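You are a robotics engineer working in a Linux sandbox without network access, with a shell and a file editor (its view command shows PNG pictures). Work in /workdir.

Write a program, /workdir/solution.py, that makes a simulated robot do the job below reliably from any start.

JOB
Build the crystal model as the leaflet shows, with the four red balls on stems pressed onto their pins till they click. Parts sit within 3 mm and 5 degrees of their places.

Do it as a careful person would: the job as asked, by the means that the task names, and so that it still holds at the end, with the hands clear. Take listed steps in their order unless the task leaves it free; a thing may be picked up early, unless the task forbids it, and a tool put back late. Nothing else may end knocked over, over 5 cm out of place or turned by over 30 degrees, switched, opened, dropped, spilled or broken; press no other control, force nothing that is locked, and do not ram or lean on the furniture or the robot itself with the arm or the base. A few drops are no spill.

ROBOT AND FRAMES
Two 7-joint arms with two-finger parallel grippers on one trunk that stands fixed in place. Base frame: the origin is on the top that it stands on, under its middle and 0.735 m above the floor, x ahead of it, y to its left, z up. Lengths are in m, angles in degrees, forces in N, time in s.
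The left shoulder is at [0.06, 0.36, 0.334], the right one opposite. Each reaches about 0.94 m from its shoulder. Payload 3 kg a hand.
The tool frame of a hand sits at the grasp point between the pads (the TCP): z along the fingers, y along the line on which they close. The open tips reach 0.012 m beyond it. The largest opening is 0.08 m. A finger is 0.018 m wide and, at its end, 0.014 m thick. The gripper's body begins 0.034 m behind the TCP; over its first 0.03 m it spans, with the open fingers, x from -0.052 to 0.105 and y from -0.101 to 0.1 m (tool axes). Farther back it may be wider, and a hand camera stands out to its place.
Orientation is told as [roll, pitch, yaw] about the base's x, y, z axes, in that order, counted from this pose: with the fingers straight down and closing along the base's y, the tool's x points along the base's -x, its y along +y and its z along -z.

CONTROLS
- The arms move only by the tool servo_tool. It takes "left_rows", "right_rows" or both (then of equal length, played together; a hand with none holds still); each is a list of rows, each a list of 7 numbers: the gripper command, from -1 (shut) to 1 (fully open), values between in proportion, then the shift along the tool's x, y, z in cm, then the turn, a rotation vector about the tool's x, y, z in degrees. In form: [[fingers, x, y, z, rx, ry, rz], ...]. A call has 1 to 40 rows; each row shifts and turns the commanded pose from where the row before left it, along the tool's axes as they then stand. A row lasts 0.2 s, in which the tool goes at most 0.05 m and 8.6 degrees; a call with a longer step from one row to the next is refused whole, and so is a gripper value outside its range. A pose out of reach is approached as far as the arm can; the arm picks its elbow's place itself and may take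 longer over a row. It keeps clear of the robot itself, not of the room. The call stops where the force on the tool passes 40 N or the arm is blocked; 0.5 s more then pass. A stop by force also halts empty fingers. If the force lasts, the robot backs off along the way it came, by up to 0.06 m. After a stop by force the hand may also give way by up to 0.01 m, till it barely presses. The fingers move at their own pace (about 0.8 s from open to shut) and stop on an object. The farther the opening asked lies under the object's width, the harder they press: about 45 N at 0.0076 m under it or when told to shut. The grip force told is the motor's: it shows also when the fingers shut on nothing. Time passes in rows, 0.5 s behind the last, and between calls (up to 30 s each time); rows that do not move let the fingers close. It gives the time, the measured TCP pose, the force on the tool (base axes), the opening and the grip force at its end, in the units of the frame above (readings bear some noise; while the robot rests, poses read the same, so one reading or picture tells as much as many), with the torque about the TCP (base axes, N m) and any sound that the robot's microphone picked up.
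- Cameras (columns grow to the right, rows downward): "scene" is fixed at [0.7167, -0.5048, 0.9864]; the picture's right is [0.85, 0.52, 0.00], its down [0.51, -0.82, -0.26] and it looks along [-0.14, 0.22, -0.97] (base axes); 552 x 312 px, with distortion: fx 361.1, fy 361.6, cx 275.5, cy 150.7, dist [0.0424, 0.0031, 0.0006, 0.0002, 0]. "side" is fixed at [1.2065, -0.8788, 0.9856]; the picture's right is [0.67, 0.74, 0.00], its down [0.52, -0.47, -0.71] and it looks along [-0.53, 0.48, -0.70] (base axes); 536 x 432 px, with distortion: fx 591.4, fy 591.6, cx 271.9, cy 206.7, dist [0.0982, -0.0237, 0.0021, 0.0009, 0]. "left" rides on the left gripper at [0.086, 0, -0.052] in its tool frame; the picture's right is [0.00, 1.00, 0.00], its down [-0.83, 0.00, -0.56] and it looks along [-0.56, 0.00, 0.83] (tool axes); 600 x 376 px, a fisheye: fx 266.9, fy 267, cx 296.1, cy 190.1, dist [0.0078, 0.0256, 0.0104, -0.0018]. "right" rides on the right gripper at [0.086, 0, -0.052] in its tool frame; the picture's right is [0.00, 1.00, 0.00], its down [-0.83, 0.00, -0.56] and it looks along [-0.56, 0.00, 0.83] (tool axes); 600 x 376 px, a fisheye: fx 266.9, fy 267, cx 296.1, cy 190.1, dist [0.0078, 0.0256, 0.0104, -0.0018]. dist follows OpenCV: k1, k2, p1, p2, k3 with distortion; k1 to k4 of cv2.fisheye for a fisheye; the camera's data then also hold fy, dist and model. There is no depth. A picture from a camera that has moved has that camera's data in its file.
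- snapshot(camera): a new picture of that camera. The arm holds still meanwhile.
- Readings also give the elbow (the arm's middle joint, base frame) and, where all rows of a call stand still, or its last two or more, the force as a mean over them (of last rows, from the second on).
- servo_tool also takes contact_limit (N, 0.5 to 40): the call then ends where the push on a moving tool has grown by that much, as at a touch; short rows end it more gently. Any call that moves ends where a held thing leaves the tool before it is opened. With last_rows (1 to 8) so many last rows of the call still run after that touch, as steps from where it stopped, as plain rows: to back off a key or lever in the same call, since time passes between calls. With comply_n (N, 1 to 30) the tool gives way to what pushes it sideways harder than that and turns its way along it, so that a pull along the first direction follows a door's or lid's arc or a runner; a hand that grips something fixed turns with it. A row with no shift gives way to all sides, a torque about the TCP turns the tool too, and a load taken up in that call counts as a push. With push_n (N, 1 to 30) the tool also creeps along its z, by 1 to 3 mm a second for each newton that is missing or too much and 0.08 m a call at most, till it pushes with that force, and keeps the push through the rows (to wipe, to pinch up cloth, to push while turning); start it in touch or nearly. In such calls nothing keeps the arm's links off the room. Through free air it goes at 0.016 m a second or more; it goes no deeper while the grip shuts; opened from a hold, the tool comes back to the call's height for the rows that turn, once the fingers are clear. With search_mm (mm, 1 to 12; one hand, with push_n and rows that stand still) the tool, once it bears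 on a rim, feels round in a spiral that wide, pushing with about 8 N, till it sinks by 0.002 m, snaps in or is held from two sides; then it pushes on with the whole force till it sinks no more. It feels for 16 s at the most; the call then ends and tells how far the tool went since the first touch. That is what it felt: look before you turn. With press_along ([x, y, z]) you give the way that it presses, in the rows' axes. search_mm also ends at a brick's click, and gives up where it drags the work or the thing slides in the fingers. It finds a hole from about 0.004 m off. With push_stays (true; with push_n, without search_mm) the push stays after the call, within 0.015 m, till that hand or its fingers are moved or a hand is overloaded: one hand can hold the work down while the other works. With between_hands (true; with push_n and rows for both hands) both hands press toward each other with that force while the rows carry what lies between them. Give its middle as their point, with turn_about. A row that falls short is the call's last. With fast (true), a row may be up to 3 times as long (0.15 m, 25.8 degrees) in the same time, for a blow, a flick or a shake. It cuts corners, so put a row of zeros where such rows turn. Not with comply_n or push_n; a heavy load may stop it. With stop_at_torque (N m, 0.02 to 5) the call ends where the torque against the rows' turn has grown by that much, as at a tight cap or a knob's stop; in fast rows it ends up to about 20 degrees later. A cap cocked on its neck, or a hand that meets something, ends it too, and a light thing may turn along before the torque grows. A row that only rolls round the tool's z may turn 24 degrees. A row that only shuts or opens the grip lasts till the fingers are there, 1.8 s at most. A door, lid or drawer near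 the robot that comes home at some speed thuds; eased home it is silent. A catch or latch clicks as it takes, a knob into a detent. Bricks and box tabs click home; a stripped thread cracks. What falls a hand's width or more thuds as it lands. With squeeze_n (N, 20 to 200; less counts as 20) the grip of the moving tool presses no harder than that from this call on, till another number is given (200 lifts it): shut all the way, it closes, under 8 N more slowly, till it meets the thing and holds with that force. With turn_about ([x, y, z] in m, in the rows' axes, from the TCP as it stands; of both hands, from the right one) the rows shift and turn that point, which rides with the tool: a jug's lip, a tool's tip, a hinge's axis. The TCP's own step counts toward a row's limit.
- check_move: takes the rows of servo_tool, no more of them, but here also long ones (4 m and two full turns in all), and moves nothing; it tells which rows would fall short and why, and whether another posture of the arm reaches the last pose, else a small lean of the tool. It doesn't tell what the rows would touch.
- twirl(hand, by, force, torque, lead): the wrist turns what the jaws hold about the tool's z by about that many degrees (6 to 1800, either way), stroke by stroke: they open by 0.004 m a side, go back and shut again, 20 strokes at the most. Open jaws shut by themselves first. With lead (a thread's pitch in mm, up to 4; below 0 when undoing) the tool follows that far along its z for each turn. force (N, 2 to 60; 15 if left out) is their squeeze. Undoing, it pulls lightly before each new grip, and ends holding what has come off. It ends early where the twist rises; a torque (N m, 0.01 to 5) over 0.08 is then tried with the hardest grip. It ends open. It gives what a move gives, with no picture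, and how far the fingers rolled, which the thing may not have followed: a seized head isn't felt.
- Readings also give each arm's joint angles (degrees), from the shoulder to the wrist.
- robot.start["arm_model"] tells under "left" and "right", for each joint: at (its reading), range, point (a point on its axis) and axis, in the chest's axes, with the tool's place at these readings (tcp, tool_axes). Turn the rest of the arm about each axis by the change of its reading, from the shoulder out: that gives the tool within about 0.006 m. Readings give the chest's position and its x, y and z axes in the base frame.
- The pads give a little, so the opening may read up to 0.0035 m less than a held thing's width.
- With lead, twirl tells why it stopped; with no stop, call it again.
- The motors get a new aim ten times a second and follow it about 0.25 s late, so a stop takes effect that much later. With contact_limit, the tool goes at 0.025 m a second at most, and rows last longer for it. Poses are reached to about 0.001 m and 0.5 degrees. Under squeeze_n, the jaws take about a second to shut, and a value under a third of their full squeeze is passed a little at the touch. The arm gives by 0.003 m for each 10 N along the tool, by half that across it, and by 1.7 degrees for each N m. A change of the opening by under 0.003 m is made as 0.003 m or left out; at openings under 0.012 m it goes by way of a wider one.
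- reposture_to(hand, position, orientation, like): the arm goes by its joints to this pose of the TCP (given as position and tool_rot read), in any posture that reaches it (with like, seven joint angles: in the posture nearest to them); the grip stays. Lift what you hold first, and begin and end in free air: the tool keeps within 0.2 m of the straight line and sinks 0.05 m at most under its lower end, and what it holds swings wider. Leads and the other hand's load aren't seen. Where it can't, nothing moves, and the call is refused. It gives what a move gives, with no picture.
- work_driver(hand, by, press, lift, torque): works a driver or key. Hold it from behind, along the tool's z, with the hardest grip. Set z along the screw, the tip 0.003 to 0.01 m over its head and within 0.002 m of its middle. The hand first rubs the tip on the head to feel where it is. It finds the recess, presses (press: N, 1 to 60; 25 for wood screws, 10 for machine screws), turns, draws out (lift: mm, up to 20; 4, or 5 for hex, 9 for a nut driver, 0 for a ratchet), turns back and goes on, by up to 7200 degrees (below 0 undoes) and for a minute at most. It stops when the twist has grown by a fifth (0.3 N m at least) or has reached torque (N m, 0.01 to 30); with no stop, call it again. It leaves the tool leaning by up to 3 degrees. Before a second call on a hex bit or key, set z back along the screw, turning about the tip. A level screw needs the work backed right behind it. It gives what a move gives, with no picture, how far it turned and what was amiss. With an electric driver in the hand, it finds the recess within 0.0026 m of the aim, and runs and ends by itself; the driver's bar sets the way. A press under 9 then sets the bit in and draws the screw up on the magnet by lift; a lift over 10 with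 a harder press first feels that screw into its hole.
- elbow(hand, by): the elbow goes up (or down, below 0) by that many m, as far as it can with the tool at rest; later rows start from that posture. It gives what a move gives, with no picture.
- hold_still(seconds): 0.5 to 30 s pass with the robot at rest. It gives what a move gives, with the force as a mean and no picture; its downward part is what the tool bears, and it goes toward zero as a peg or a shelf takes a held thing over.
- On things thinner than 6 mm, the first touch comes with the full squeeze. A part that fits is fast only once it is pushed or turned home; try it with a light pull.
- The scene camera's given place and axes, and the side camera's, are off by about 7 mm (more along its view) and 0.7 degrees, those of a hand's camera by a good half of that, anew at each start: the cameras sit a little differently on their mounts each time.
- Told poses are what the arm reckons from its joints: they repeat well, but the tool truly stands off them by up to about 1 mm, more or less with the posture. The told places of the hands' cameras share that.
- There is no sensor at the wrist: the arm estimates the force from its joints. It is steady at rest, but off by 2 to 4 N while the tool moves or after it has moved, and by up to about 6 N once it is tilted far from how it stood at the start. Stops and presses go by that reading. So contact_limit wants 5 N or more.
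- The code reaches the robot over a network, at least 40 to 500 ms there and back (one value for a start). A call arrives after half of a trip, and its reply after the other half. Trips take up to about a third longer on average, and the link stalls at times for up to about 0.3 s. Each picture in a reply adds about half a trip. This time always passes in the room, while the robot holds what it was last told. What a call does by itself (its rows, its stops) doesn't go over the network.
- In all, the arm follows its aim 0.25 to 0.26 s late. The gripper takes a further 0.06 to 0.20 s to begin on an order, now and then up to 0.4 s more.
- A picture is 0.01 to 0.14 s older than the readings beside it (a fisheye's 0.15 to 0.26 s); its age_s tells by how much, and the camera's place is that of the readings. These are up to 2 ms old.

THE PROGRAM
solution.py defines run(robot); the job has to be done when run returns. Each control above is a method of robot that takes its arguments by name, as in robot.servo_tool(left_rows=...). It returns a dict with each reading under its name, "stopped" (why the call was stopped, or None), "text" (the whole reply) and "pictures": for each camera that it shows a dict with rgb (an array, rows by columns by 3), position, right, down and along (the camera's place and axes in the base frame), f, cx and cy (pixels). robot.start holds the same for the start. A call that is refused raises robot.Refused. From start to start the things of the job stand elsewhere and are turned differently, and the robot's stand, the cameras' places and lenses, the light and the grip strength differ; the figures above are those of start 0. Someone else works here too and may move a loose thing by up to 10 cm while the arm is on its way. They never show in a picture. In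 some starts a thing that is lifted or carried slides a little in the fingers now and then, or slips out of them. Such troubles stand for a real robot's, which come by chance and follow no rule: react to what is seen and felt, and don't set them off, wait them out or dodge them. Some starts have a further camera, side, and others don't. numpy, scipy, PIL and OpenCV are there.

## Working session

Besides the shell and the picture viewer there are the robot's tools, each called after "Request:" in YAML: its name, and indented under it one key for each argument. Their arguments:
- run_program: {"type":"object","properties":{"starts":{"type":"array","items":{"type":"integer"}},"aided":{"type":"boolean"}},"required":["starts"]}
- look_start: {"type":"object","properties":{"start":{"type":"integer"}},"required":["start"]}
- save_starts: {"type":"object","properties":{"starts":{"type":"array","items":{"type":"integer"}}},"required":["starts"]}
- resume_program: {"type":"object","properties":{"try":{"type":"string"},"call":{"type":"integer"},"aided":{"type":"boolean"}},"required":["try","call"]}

Start 0 reads:
t: 0.0
left_position: [0.5858, 0.0349, 0.2705]
left_tool_rot: [0.0, 0.1, 0.3]
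left_ft_force: [0.0, 0.0, 0.0]
left_ft_torque: [0.0, 0.0, 0.0]
left_finger_gap: 0.0799
left_gripper_force: 0.0
left_joint angles: [27.5, 15.4, 4.6, 107.5, -1.4, 57.2, 32.9]
left_elbow: [0.202, 0.2791, 0.6171]
right_position: [0.4433, -0.5195, 0.3399]
right_tool_rot: [0.0, 0.0, 0.1]
right_ft_force: [0.0, 0.0, 0.0]
right_ft_torque: [0.0, 0.0, 0.0]
right_finger_gap: 0.0799
right_gripper_force: 0.1
right_joint angles: [-23.2, -23.5, 0.6, 141.8, 0.2, 61.7, -22.9]
right_elbow: [0.0138, -0.339, 0.6571]
chest position: [-0.0, -0.0001, 0.3339]
chest axes: [[1.0, 0.0004, 0.0], [-0.0004, 1.0, 0.0], [0.0, 0.0, 1.0]]
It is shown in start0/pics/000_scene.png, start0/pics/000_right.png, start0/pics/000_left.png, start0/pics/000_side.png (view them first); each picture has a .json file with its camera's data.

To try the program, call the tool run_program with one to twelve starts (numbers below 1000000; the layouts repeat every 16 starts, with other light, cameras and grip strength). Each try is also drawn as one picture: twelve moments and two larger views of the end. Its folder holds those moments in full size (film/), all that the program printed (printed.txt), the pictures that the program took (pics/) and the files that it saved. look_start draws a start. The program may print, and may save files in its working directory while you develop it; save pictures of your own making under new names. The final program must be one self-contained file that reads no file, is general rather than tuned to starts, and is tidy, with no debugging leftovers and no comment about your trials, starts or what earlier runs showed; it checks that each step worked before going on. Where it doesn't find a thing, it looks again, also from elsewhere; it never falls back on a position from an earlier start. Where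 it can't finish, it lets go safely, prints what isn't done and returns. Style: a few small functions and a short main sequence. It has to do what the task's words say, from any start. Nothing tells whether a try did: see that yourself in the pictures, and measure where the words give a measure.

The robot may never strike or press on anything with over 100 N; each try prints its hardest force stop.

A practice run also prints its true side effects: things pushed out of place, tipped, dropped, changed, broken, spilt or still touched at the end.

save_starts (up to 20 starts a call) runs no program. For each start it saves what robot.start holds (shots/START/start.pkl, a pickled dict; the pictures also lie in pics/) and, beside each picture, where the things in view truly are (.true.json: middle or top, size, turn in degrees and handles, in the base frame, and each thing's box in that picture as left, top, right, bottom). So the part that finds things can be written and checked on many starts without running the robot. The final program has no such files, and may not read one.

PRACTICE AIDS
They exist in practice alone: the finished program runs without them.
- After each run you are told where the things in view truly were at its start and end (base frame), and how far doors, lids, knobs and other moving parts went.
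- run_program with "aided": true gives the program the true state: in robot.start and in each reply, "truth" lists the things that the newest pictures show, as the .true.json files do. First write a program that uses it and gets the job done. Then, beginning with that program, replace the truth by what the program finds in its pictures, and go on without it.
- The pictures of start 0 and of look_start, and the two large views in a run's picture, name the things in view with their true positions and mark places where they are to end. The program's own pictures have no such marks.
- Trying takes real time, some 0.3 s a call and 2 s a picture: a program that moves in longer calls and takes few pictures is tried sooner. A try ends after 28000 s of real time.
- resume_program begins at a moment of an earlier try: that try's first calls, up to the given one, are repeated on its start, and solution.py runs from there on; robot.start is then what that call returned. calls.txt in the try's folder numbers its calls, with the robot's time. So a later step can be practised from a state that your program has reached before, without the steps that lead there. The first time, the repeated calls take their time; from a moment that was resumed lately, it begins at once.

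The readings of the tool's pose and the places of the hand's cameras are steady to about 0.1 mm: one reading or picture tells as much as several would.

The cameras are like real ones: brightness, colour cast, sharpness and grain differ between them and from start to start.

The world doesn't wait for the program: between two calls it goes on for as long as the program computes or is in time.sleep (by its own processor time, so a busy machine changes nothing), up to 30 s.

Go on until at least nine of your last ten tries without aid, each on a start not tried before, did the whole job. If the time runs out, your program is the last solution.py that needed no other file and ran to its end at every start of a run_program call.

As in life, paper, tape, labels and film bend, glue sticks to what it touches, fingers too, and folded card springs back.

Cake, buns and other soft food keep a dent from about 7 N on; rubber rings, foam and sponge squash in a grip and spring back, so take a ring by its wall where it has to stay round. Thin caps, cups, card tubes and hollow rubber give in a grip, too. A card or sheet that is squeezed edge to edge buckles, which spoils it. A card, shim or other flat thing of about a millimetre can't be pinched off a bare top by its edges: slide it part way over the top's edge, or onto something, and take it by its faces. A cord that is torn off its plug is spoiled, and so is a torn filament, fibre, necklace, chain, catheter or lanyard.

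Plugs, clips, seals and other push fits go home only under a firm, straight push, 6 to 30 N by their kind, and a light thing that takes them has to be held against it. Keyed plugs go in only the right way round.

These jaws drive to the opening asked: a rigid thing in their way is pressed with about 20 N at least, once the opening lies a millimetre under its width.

```bash
cd /workdir; ls -laR . | head -60; cat start0/pics/*.json; nproc; free -g; python3 -c "import cv2, scipy, numpy; print(cv2.__version__, scipy.__version__, numpy.__version__)"
```

```text
.:
total 16
drwxr-xr-x  4 agent agent 4096 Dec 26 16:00 .
drwxr-xr-x 22 root  root  4096 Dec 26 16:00 ..
drwxr-xr-x  2 agent agent 4096 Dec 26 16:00 pics
drwxr-xr-x  3 agent agent 4096 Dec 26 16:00 start0

./pics:
total 8
drwxr-xr-x 2 agent agent 4096 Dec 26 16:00 .
drwxr-xr-x 4 agent agent 4096 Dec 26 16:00 ..

./start0:
total 12
drwxr-xr-x 3 agent agent 4096 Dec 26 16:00 .
drwxr-xr-x 4 agent agent 4096 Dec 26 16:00 ..
drwxr-xr-x 2 agent agent 4096 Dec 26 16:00 pics

./start0/pics:
total 1316
drwxr-xr-x 2 agent agent   4096 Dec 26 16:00 .
drwxr-xr-x 3 agent agent   4096 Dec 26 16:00 ..
-rw-r--r-- 1 agent agent    269 Jan  1  1970 000_left.json
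-rw-r--r-- 1 agent agent 327468 Jan  1  1970 000_left.png
-rw-r--r-- 1 agent agent    272 Jan  1  1970 000_right.json
-rw-r--r-- 1 agent agent 303462 Jan  1  1970 000_right.png
-rw-r--r-- 1 agent agent    275 Jan  1  1970 000_scene.json
-rw-r--r-- 1 agent agent 277061 Jan  1  1970 000_scene.png
-rw-r--r-- 1 agent agent    274 Jan  1  1970 000_side.json
-rw-r--r-- 1 agent agent 407479 Jan  1  1970 000_side.png
{"position": [0.4998, 0.0348, 0.3223], "right": [-0.0052, 1.0, -0.0], "down": [0.8276, 0.0044, 0.5614], "along": [0.5614, 0.0028, -0.8276], "f": 266.9, "cx": 296.1, "cy": 190.1, "fy": 267.0, "dist": [0.0078, 0.0256, 0.0104, -0.0018], "model": "fisheye", "age_s": 0.192}{"position": [0.3567, -0.5193, 0.3915], "right": [-0.0012, 1.0, 0.0002], "down": [0.8272, 0.0009, 0.5619], "along": [0.5619, 0.0008, -0.8272], "f": 266.9, "cx": 296.1, "cy": 190.1, "fy": 267.0, "dist": [0.0078, 0.0256, 0.0104, -0.0018], "model": "fisheye", "age_s": 0.177}{"position": [0.7167, -0.5048, 0.9864], "right": [0.8516, 0.5242, 0.0], "down": [0.5061, -0.8223, -0.2601], "along": [-0.1363, 0.2215, -0.9656], "f": 361.1, "cx": 275.5, "cy": 150.7, "fy": 361.6, "dist": [0.0424, 0.0031, 0.0006, 0.0002, 0], "model": "radial", "age_s": 0.046}{"position": [1.2065, -0.8788, 0.9856], "right": [0.6734, 0.7393, 0.0], "down": [0.519, -0.4728, -0.7121], "along": [-0.5265, 0.4795, -0.702], "f": 591.4, "cx": 271.9, "cy": 206.7, "fy": 591.6, "dist": [0.0982, -0.0237, 0.0021, 0.0009, 0], "model": "radial", "age_s": 0.042}2
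               total        used        free      shared  buff/cache   available
Mem:               3           0           3           0           0           3
Swap:              0           0           0
4.12.0 1.16.1 2.3.5
```

View /workdir/start0/pics/000_scene.png

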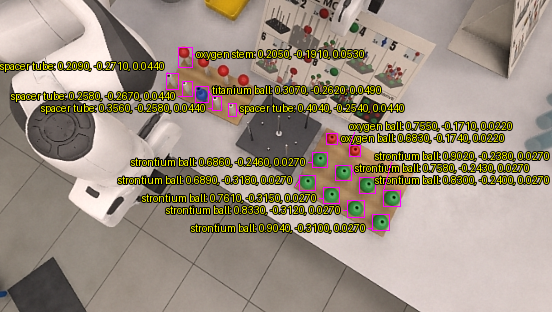

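View /workdir/start0/pics/000_side.png

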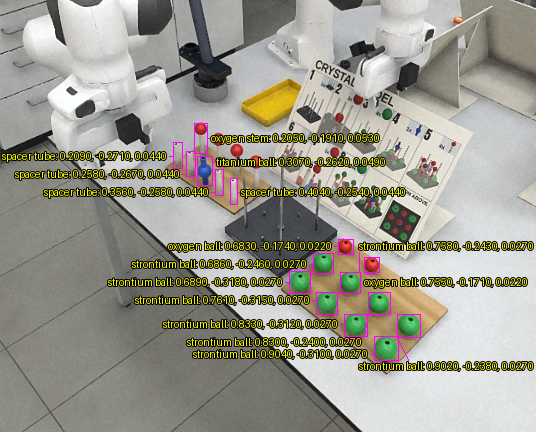

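View /workdir/start0/pics/000_left.png

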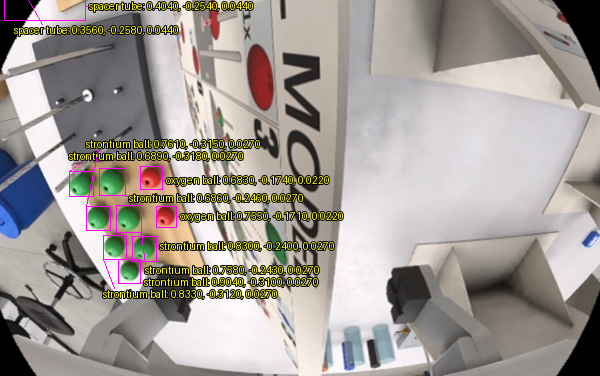

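View /workdir/start0/pics/000_right.png

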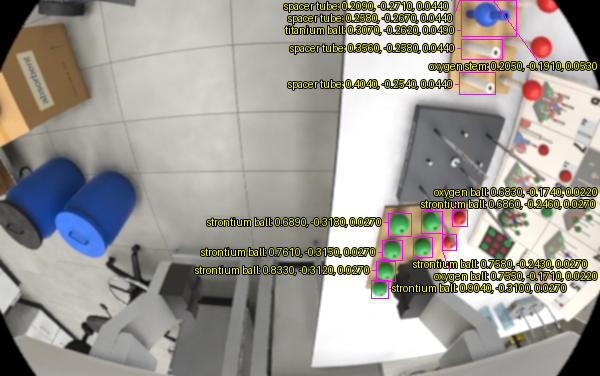

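Request:
save_starts:
  starts: [0,1,2,3,4,5,6,7,8,9,10,11,12,13,14,15]

```text
shots/0: start.pkl, pics/000_scene.true.json, pics/000_right.true.json, pics/000_left.true.json, pics/000_side.true.json
shots/1: start.pkl, pics/000_scene.true.json, pics/000_right.true.json, pics/000_left.true.json, pics/000_side.true.json
shots/2: start.pkl, pics/000_scene.true.json, pics/000_right.true.json, pics/000_left.true.json, pics/000_side.true.json
shots/3: start.pkl, pics/000_scene.true.json, pics/000_right.true.json, pics/000_left.true.json, pics/000_side.true.json
shots/4: start.pkl, pics/000_scene.true.json, pics/000_right.true.json, pics/000_left.true.json, pics/000_side.true.json
shots/5: start.pkl, pics/000_scene.true.json, pics/000_right.true.json, pics/000_left.true.json, pics/000_side.true.json
shots/6: start.pkl, pics/000_scene.true.json, pics/000_right.true.json, pics/000_left.true.json, pics/000_side.true.json
shots/7: start.pkl, pics/000_scene.true.json, pics/000_right.true.json, pics/000_left.true.json, pics/000_side.true.json
shots/8: start.pkl, pics/000_scene.true.json, pics/000_right.true.json, pics/000_left.true.json, pics/000_side.true.json
shots/9: start.pkl, pics/000_scene.true.json, pics/000_right.true.json, pics/000_left.true.json, pics/000_side.true.json
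shots/10: start.pkl, pics/000_scene.true.json, pics/000_right.true.json, pics/000_left.true.json, pics/000_side.true.json
shots/11: start.pkl, pics/000_scene.true.json, pics/000_right.true.json, pics/000_left.true.json, pics/000_side.true.json
shots/12: start.pkl, pics/000_scene.true.json, pics/000_right.true.json, pics/000_left.true.json, pics/000_side.true.json
shots/13: start.pkl, pics/000_scene.true.json, pics/000_right.true.json, pics/000_left.true.json, pics/000_side.true.json
shots/14: start.pkl, pics/000_scene.true.json, pics/000_right.true.json, pics/000_left.true.json, pics/000_side.true.json
shots/15: start.pkl, pics/000_scene.true.json, pics/000_right.true.json, pics/000_left.true.json, pics/000_side.true.json
```

```bash
cd /workdir; ls shots/0 shots/0/pics; for f in shots/0/pics/*.true.json; do echo $f; cat $f; echo; done; python3 -c "
import pickle
s=pickle.load(open('shots/0/start.pkl','rb'))
for k,v in s.items():
    if k=='pictures':
        for c,p in v.items(): print(c,{a:(b if a!='rgb' else b.shape) for a,b in p.items()})
    else: print(k,repr(v))
"
```

```text
shots/0:
pics
start.pkl

shots/0/pics:
000_left.json
000_left.png
000_left.true.json
000_right.json
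000_right.png
000_right.true.json
000_scene.json
000_scene.png
000_scene.true.json
000_side.json
000_side.png
000_side.true.json
shots/0/pics/000_left.true.json
{"time_s": 0.0, "things": [{"name": "strontium ball", "centre": [0.689, -0.318, 0.027], "size": [0.041, 0.041, 0.038], "yaw": 2.0, "tilt": 0, "foot_top_z": [0.008, 0.046], "box": [69, 171, 93, 196]}, {"name": "spacer tube", "centre": [0.209, -0.271, 0.044], "size": [0.014, 0.014, 0.072], "yaw": 5.0, "tilt": 0, "foot_top_z": [0.008, 0.08]}, {"name": "strontium ball", "centre": [0.686, -0.246, 0.027], "size": [0.041, 0.041, 0.038], "yaw": 2.0, "tilt": 0, "foot_top_z": [0.008, 0.046], "box": [99, 168, 125, 195]}, {"name": "strontium ball", "centre": [0.761, -0.315, 0.027], "size": [0.041, 0.041, 0.038], "yaw": 2.0, "tilt": 0, "foot_top_z": [0.008, 0.046], "box": [86, 206, 110, 230]}, {"name": "spacer tube", "centre": [0.258, -0.267, 0.044], "size": [0.014, 0.014, 0.072], "yaw": 5.0, "tilt": 0, "foot_top_z": [0.008, 0.08]}, {"name": "strontium ball", "centre": [0.758, -0.243, 0.027], "size": [0.041, 0.041, 0.038], "yaw": 2.0, "tilt": 0, "foot_top_z": [0.008, 0.046], "box": [116, 205, 141, 232]}, {"name": "strontium ball", "centre": [0.833, -0.312, 0.027], "size": [0.041, 0.041, 0.038], "yaw": 2.0, "tilt": 0, "foot_top_z": [0.008, 0.046], "box": [103, 235, 126, 259]}, {"name": "spacer tube", "centre": [0.356, -0.258, 0.044], "size": [0.014, 0.014, 0.072], "yaw": 5.0, "tilt": 0, "foot_top_z": [0.008, 0.08], "box": [14, -79, 70, -25]}, {"name": "strontium ball", "centre": [0.83, -0.24, 0.027], "size": [0.041, 0.041, 0.038], "yaw": 2.0, "tilt": 0, "foot_top_z": [0.008, 0.046], "box": [132, 236, 156, 261]}, {"name": "strontium ball", "centre": [0.904, -0.31, 0.027], "size": [0.041, 0.041, 0.038], "yaw": 2.0, "tilt": 0, "foot_top_z":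 [0.008, 0.046], "box": [118, 259, 140, 283]}, {"name": "spacer tube", "centre": [0.404, -0.254, 0.044], "size": [0.014, 0.014, 0.072], "yaw": 5.0, "tilt": 0, "foot_top_z": [0.008, 0.08], "box": [4, -49, 85, 20]}, {"name": "strontium ball", "centre": [0.902, -0.238, 0.027], "size": [0.041, 0.041, 0.038], "yaw": 2.0, "tilt": 0, "foot_top_z": [0.008, 0.046]}, {"name": "oxygen ball", "centre": [0.683, -0.174, 0.022], "size": [0.031, 0.031, 0.027], "yaw": 2.0, "tilt": 0, "foot_top_z": [0.008, 0.035], "box": [140, 166, 162, 189]}, {"name": "oxygen ball", "centre": [0.755, -0.171, 0.022], "size": [0.031, 0.031, 0.027], "yaw": 2.0, "tilt": 0, "foot_top_z": [0.008, 0.035], "box": [156, 206, 176, 227]}, {"name": "titanium ball", "centre": [0.307, -0.262, 0.049], "size": [0.034, 0.034, 0.083], "yaw": 5.0, "tilt": 0, "foot_top_z": [0.008, 0.091]}, {"name": "oxygen stem", "centre": [0.205, -0.191, 0.053], "size": [0.032, 0.03, 0.09], "yaw": 95.0, "tilt": 0, "foot_top_z": [0.008, 0.098]}]}
shots/0/pics/000_right.true.json
{"time_s": 0.0, "things": [{"name": "strontium ball", "centre": [0.689, -0.318, 0.027], "size": [0.041, 0.041, 0.038], "yaw": 2.0, "tilt": 0, "foot_top_z": [0.008, 0.046], "box": [388, 213, 411, 236]}, {"name": "spacer tube", "centre": [0.209, -0.271, 0.044], "size": [0.014, 0.014, 0.072], "yaw": 5.0, "tilt": 0, "foot_top_z": [0.008, 0.08], "box": [455, -85, 524, -29]}, {"name": "strontium ball", "centre": [0.686, -0.246, 0.027], "size": [0.041, 0.041, 0.038], "yaw": 2.0, "tilt": 0, "foot_top_z": [0.008, 0.046], "box": [421, 211, 442, 233]}, {"name": "strontium ball", "centre": [0.761, -0.315, 0.027], "size": [0.041, 0.041, 0.038], "yaw": 2.0, "tilt": 0, "foot_top_z": [0.008, 0.046], "box": [382, 240, 402, 260]}, {"name": "spacer tube", "centre": [0.258, -0.267, 0.044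], "size": [0.014, 0.014, 0.072], "yaw": 5.0, "tilt": 0, "foot_top_z": [0.008, 0.08], "box": [459, -43, 516, 0]}, {"name": "strontium ball", "centre": [0.758, -0.243, 0.027], "size": [0.041, 0.041, 0.038], "yaw": 2.0, "tilt": 0, "foot_top_z": [0.008, 0.046], "box": [413, 237, 432, 257]}, {"name": "strontium ball", "centre": [0.833, -0.312, 0.027], "size": [0.041, 0.041, 0.038], "yaw": 2.0, "tilt": 0, "foot_top_z": [0.008, 0.046], "box": [376, 261, 395, 281]}, {"name": "spacer tube", "centre": [0.356, -0.258, 0.044], "size": [0.014, 0.014, 0.072], "yaw": 5.0, "tilt": 0, "foot_top_z": [0.008, 0.08], "box": [461, 39, 502, 59]}, {"name": "strontium ball", "centre": [0.83, -0.24, 0.027], "size": [0.041, 0.041, 0.038], "yaw": 2.0, "tilt": 0, "foot_top_z": [0.008, 0.046]}, {"name": "strontium ball", "centre": [0.904, -0.31, 0.027], "size": [0.041, 0.041, 0.038], "yaw": 2.0, "tilt": 0, "foot_top_z": [0.008, 0.046], "box": [371, 280, 388, 298]}, {"name": "spacer tube", "centre": [0.404, -0.254, 0.044], "size": [0.014, 0.014, 0.072], "yaw": 5.0, "tilt": 0, "foot_top_z": [0.008, 0.08], "box": [459, 72, 495, 94]}, {"name": "strontium ball", "centre": [0.902, -0.238, 0.027], "size": [0.041, 0.041, 0.038], "yaw": 2.0, "tilt": 0, "foot_top_z": [0.008, 0.046]}, {"name": "oxygen ball", "centre": [0.683, -0.174, 0.022], "size": [0.031, 0.031, 0.027], "yaw": 2.0, "tilt": 0, "foot_top_z": [0.008, 0.035], "box": [452, 210, 467, 226]}, {"name": "oxygen ball", "centre": [0.755, -0.171, 0.022], "size": [0.031, 0.031, 0.027], "yaw": 2.0, "tilt": 0, "foot_top_z": [0.008, 0.035], "box": [442, 234, 456, 250]}, {"name": "titanium ball", "centre": [0.307, -0.262, 0.049], "size": [0.034, 0.034, 0.083], "yaw": 5.0, "tilt": 0, "foot_top_z": [0.008, 0.091], "box": [461, -5, 516, 36]}, {"name": "oxygen stem",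 "centre": [0.205, -0.191, 0.053], "size": [0.032, 0.03, 0.09], "yaw": 95.0, "tilt": 0, "foot_top_z": [0.008, 0.098], "box": [490, -87, 585, -4]}]}
shots/0/pics/000_scene.true.json
{"time_s": 0.0, "things": [{"name": "strontium ball", "centre": [0.689, -0.318, 0.027], "size": [0.041, 0.041, 0.038], "yaw": 2.0, "tilt": 0, "foot_top_z": [0.008, 0.046], "box": [299, 175, 315, 190]}, {"name": "spacer tube", "centre": [0.209, -0.271, 0.044], "size": [0.014, 0.014, 0.072], "yaw": 5.0, "tilt": 0, "foot_top_z": [0.008, 0.08], "box": [166, 73, 178, 89]}, {"name": "strontium ball", "centre": [0.686, -0.246, 0.027], "size": [0.041, 0.041, 0.038], "yaw": 2.0, "tilt": 0, "foot_top_z": [0.008, 0.046], "box": [312, 152, 327, 167]}, {"name": "strontium ball", "centre": [0.761, -0.315, 0.027], "size": [0.041, 0.041, 0.038], "yaw": 2.0, "tilt": 0, "foot_top_z": [0.008, 0.046], "box": [323, 187, 339, 203]}, {"name": "spacer tube", "centre": [0.258, -0.267, 0.044], "size": [0.014, 0.014, 0.072], "yaw": 5.0, "tilt": 0, "foot_top_z": [0.008, 0.08], "box": [182, 81, 192, 96]}, {"name": "strontium ball", "centre": [0.758, -0.243, 0.027], "size": [0.041, 0.041, 0.038], "yaw": 2.0, "tilt": 0, "foot_top_z": [0.008, 0.046], "box": [335, 165, 351, 180]}, {"name": "strontium ball", "centre": [0.833, -0.312, 0.027], "size": [0.041, 0.041, 0.038], "yaw": 2.0, "tilt": 0, "foot_top_z": [0.008, 0.046], "box": [347, 200, 364, 217]}, {"name": "spacer tube", "centre": [0.356, -0.258, 0.044], "size": [0.014, 0.014, 0.072], "yaw": 5.0, "tilt": 0, "foot_top_z": [0.008, 0.08], "box": [212, 96, 221, 110]}, {"name": "strontium ball", "centre": [0.83, -0.24, 0.027], "size": [0.041, 0.041, 0.038], "yaw": 2.0, "tilt": 0, "foot_top_z": [0.008, 0.046], "box": [359, 177, 375, 193]}, {"name": "strontium ball", "centre":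 [0.904, -0.31, 0.027], "size": [0.041, 0.041, 0.038], "yaw": 2.0, "tilt": 0, "foot_top_z": [0.008, 0.046], "box": [372, 214, 389, 230]}, {"name": "spacer tube", "centre": [0.404, -0.254, 0.044], "size": [0.014, 0.014, 0.072], "yaw": 5.0, "tilt": 0, "foot_top_z": [0.008, 0.08], "box": [228, 103, 236, 116]}, {"name": "strontium ball", "centre": [0.902, -0.238, 0.027], "size": [0.041, 0.041, 0.038], "yaw": 2.0, "tilt": 0, "foot_top_z": [0.008, 0.046], "box": [383, 190, 400, 206]}, {"name": "oxygen ball", "centre": [0.683, -0.174, 0.022], "size": [0.031, 0.031, 0.027], "yaw": 2.0, "tilt": 0, "foot_top_z": [0.008, 0.035], "box": [326, 133, 337, 144]}, {"name": "oxygen ball", "centre": [0.755, -0.171, 0.022], "size": [0.031, 0.031, 0.027], "yaw": 2.0, "tilt": 0, "foot_top_z": [0.008, 0.035], "box": [349, 145, 360, 156]}, {"name": "titanium ball", "centre": [0.307, -0.262, 0.049], "size": [0.034, 0.034, 0.083], "yaw": 5.0, "tilt": 0, "foot_top_z": [0.008, 0.091], "box": [195, 86, 208, 102]}, {"name": "oxygen stem", "centre": [0.205, -0.191, 0.053], "size": [0.032, 0.03, 0.09], "yaw": 95.0, "tilt": 0, "foot_top_z": [0.008, 0.098], "box": [178, 47, 192, 67]}]}
shots/0/pics/000_side.true.json
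{"time_s": 0.0, "things": [{"name": "strontium ball", "centre": [0.689, -0.318, 0.027], "size": [0.041, 0.041, 0.038], "yaw": 2.0, "tilt": 0, "foot_top_z": [0.008, 0.046], "box": [289, 271, 310, 293]}, {"name": "spacer tube", "centre": [0.209, -0.271, 0.044], "size": [0.014, 0.014, 0.072], "yaw": 5.0, "tilt": 0, "foot_top_z": [0.008, 0.08], "box": [173, 142, 182, 168]}, {"name": "strontium ball", "centre": [0.686, -0.246, 0.027], "size": [0.041, 0.041, 0.038], "yaw": 2.0, "tilt": 0, "foot_top_z": [0.008, 0.046], "box": [313, 253, 333, 273]}, {"name": "strontium ball", "centre": [0.761, -0.315, 0.027], "size": [0.041, 0.041, 0.038], "yaw": 2.0, "tilt": 0, "foot_top_z": [0.008, 0.046], "box": [316, 292, 337, 314]}, {"name": "spacer tube", "centre": [0.258, -0.267, 0.044], "size": [0.014, 0.014, 0.072], "yaw": 5.0, "tilt": 0, "foot_top_z": [0.008, 0.08], "box": [186, 151, 195, 176]}, {"name": "strontium ball", "centre": [0.758, -0.243, 0.027], "size": [0.041, 0.041, 0.038], "yaw": 2.0, "tilt": 0, "foot_top_z": [0.008, 0.046], "box": [340, 272, 360, 293]}, {"name": "strontium ball", "centre": [0.833, -0.312, 0.027], "size": [0.041, 0.041, 0.038], "yaw": 2.0, "tilt": 0, "foot_top_z": [0.008, 0.046], "box": [344, 314, 367, 336]}, {"name": "spacer tube", "centre": [0.356, -0.258, 0.044], "size": [0.014, 0.014, 0.072], "yaw": 5.0, "tilt": 0, "foot_top_z": [0.008, 0.08], "box": [215, 169, 223, 195]}, {"name": "strontium ball", "centre": [0.83, -0.24, 0.027], "size": [0.041, 0.041, 0.038], "yaw": 2.0, "tilt": 0, "foot_top_z": [0.008, 0.046], "box": [368, 292, 390, 314]}, {"name": "strontium ball", "centre": [0.904, -0.31, 0.027], "size": [0.041, 0.041, 0.038], "yaw": 2.0, "tilt": 0, "foot_top_z": [0.008, 0.046], "box": [374, 336, 398, 360]}, {"name": "spacer tube", "centre": [0.404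, -0.254, 0.044], "size": [0.014, 0.014, 0.072], "yaw": 5.0, "tilt": 0, "foot_top_z": [0.008, 0.08], "box": [230, 178, 237, 204]}, {"name": "strontium ball", "centre": [0.902, -0.238, 0.027], "size": [0.041, 0.041, 0.038], "yaw": 2.0, "tilt": 0, "foot_top_z": [0.008, 0.046], "box": [397, 314, 420, 337]}, {"name": "oxygen ball", "centre": [0.683, -0.174, 0.022], "size": [0.031, 0.031, 0.027], "yaw": 2.0, "tilt": 0, "foot_top_z": [0.008, 0.035], "box": [338, 239, 353, 254]}, {"name": "oxygen ball", "centre": [0.755, -0.171, 0.022], "size": [0.031, 0.031, 0.027], "yaw": 2.0, "tilt": 0, "foot_top_z": [0.008, 0.035], "box": [364, 257, 379, 272]}, {"name": "titanium ball", "centre": [0.307, -0.262, 0.049], "size": [0.034, 0.034, 0.083], "yaw": 5.0, "tilt": 0, "foot_top_z": [0.008, 0.091], "box": [197, 156, 212, 185]}, {"name": "oxygen stem", "centre": [0.205, -0.191, 0.053], "size": [0.032, 0.03, 0.09], "yaw": 95.0, "tilt": 0, "foot_top_z": [0.008, 0.098], "box": [194, 123, 207, 153]}]}
stopped None
text 't: 0.0\nleft_position: [0.5858, 0.0349, 0.2705]\nleft_tool_rot: [0.0, 0.1, 0.3]\nleft_ft_force: [0.0, 0.0, 0.0]\nleft_ft_torque: [0.0, 0.0, 0.0]\nleft_finger_gap: 0.0799\nleft_gripper_force: 0.0\nleft_joint angles: [27.5, 15.4, 4.6, 107.5, -1.4, 57.2, 32.9]\nleft_elbow: [0.202, 0.2791, 0.6171]\nright_position: [0.4433, -0.5195, 0.3399]\nright_tool_rot: [0.0, 0.0, 0.1]\nright_ft_force: [0.0, 0.0, 0.0]\nright_ft_torque: [0.0, 0.0, 0.0]\nright_finger_gap: 0.0799\nright_gripper_force: 0.1\nright_joint angles: [-23.2, -23.5, 0.6, 141.8, 0.2, 61.7, -22.9]\nright_elbow: [0.0138, -0.339, 0.6571]\nchest position: [-0.0, -0.0001, 0.3339]\nchest axes: [[1.0, 0.0004, 0.0], [-0.0004, 1.0, 0.0], [0.0, 0.0, 1.0]]'
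t 0.0
left_position [0.5858, 0.0349, 0.2705]
left_tool_rot [0.0, 0.1, 0.3]
left_ft_force [0.0, 0.0, 0.0]
left_ft_torque [0.0, 0.0, 0.0]
left_finger_gap 0.0799
left_gripper_force 0.0
left_joint angles [27.5, 15.4, 4.6, 107.5, -1.4, 57.2, 32.9]
left_elbow [0.202, 0.2791, 0.6171]
right_position [0.4433, -0.5195, 0.3399]
right_tool_rot [0.0, 0.0, 0.1]
right_ft_force [0.0, 0.0, 0.0]
right_ft_torque [0.0, 0.0, 0.0]
right_finger_gap 0.0799
right_gripper_force 0.1
right_joint angles [-23.2, -23.5, 0.6, 141.8, 0.2, 61.7, -22.9]
right_elbow [0.0138, -0.339, 0.6571]
chest position [-0.0, -0.0001, 0.3339]
chest axes [[1.0, 0.0004, 0.0], [-0.0004, 1.0, 0.0], [0.0, 0.0, 1.0]]
scene {'position': array([ 0.7167, -0.5048,  0.9864]), 'right': array([0.8516, 0.5242, 0.    ]), 'down': array([ 0.5061, -0.8223, -0.2601]), 'along': array([-0.1363,  0.2215, -0.9656]), 'f': 361.1, 'cx': 275.5, 'cy': 150.7, 'fy': 361.6, 'dist': array([0.0424, 0.0031, 0.0006, 0.0002, 0.    ]), 'model': 'radial', 'age_s': 0.046, 'rgb': (312, 552, 3)}
right {'position': array([ 0.3567, -0.5193,  0.3915]), 'right': array([-1.2e-03,  1.0e+00,  2.0e-04]), 'down': array([0.8272, 0.0009, 0.5619]), 'along': array([ 5.619e-01,  8.000e-04, -8.272e-01]), 'f': 266.9, 'cx': 296.1, 'cy': 190.1, 'fy': 267.0, 'dist': array([ 0.0078,  0.0256,  0.0104, -0.0018]), 'model': 'fisheye', 'age_s': 0.177, 'rgb': (376, 600, 3)}
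left {'position': array([0.4998, 0.0348, 0.3223]), 'right': array([-0.0052,  1.    , -0.    ]), 'down': array([0.8276, 0.0044, 0.5614]), 'along': array([ 0.5614,  0.0028, -0.8276]), 'f': 266.9, 'cx': 296.1, 'cy': 190.1, 'fy': 267.0, 'dist': array([ 0.0078,  0.0256,  0.0104, -0.0018]), 'model': 'fisheye', 'age_s': 0.192, 'rgb': (376, 600, 3)}
side {'position': array([ 1.2065, -0.8788,  0.9856]), 'right': array([0.6734, 0.7393, 0.    ]), 'down': array([ 0.519 , -0.4728, -0.7121]), 'along': array([-0.5265,  0.4795, -0.702 ]), 'f': 591.4, 'cx': 271.9, 'cy': 206.7, 'fy': 591.6, 'dist': array([ 0.0982, -0.0237,  0.0021,  0.0009,  0.    ]), 'model': 'radial', 'age_s': 0.042, 'rgb': (432, 536, 3)}
arm_model {'left': {'at': [27.5, 15.42, 4.56, 107.52, -1.38, 57.15, 32.89], 'range': [[-164.0, 164.0], [-99.0, 99.0], [-164.0, 164.0], [6.0, 174.0], [-164.0, 164.0], [-33.0, 179.0], [-209.0, 119.0]], 'point': [[0.06, 0.36, 0.0], [0.06, 0.36, 0.0], [0.1345, 0.3212, 0.3047], [0.2018, 0.2788, 0.2828], [0.512, 0.0822, 0.1436], [0.512, 0.0822, 0.1436], [0.586, 0.0347, 0.0365]], 'axis': [[0.0, 0.0, -1.0], [0.4618, 0.887, 0.0], [-0.2358, 0.1228, -0.964], [0.5283, 0.8488, -0.0212], [-0.7068, 0.4535, 0.5429], [0.5395, 0.842, -0.0009], [0.001, 0.0004, 1.0]], 'slides': [False, False, False, False, False, False, False], 'tcp': [0.5859, 0.0346, -0.0635], 'tool_axes': [[-1.0, -0.0042, 0.001], [-0.0042, 1.0, -0.0004], [-0.001, -0.0004, -1.0]]}, 'right': {'at': [-23.23, -23.46, 0.57, 141.8, 0.25, 61.66, -22.87], 'range': [[-164.0, 164.0], [-99.0, 99.0], [-164.0, 164.0], [6.0, 174.0], [-164.0, 164.0], [-33.0, 179.0], [-209.0, 119.0]], 'point': [[0.06, -0.36, 0.0], [0.06, -0.36, 0.0], [-0.0556, -0.3104, 0.2899], [0.0143, -0.3395, 0.3228], [0.362, -0.4855, 0.213], [0.362, -0.4855, 0.213], [0.4431, -0.5197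, 0.106]], 'axis': [[0.0, 0.0, 1.0], [0.3945, 0.9189, 0.0], [-0.3658, 0.157, 0.9173], [0.3861, 0.9224, -0.0039], [0.8111, -0.3416, -0.4748], [0.388, 0.9216, -0.0001], [-0.0001, -0.0001, -1.0]], 'slides': [False, False, False, False, False, False, False], 'tcp': [0.4431, -0.5197, 0.006], 'tool_axes': [[-1.0, -0.0006, 0.0001], [-0.0006, 1.0, -0.0001], [-0.0001, -0.0001, -1.0]]}}
```

```bash
cd /workdir; mkdir -p tmp; python3 -c "
import cv2
im=cv2.imread('shots/0/pics/000_side.png')
c=im[40:390,150:480]
cv2.imwrite('tmp/a.png',cv2.resize(c,None,fx=3.5,fy=3.5,interpolation=cv2.INTER_CUBIC))
"
```

```text
(no output)
```

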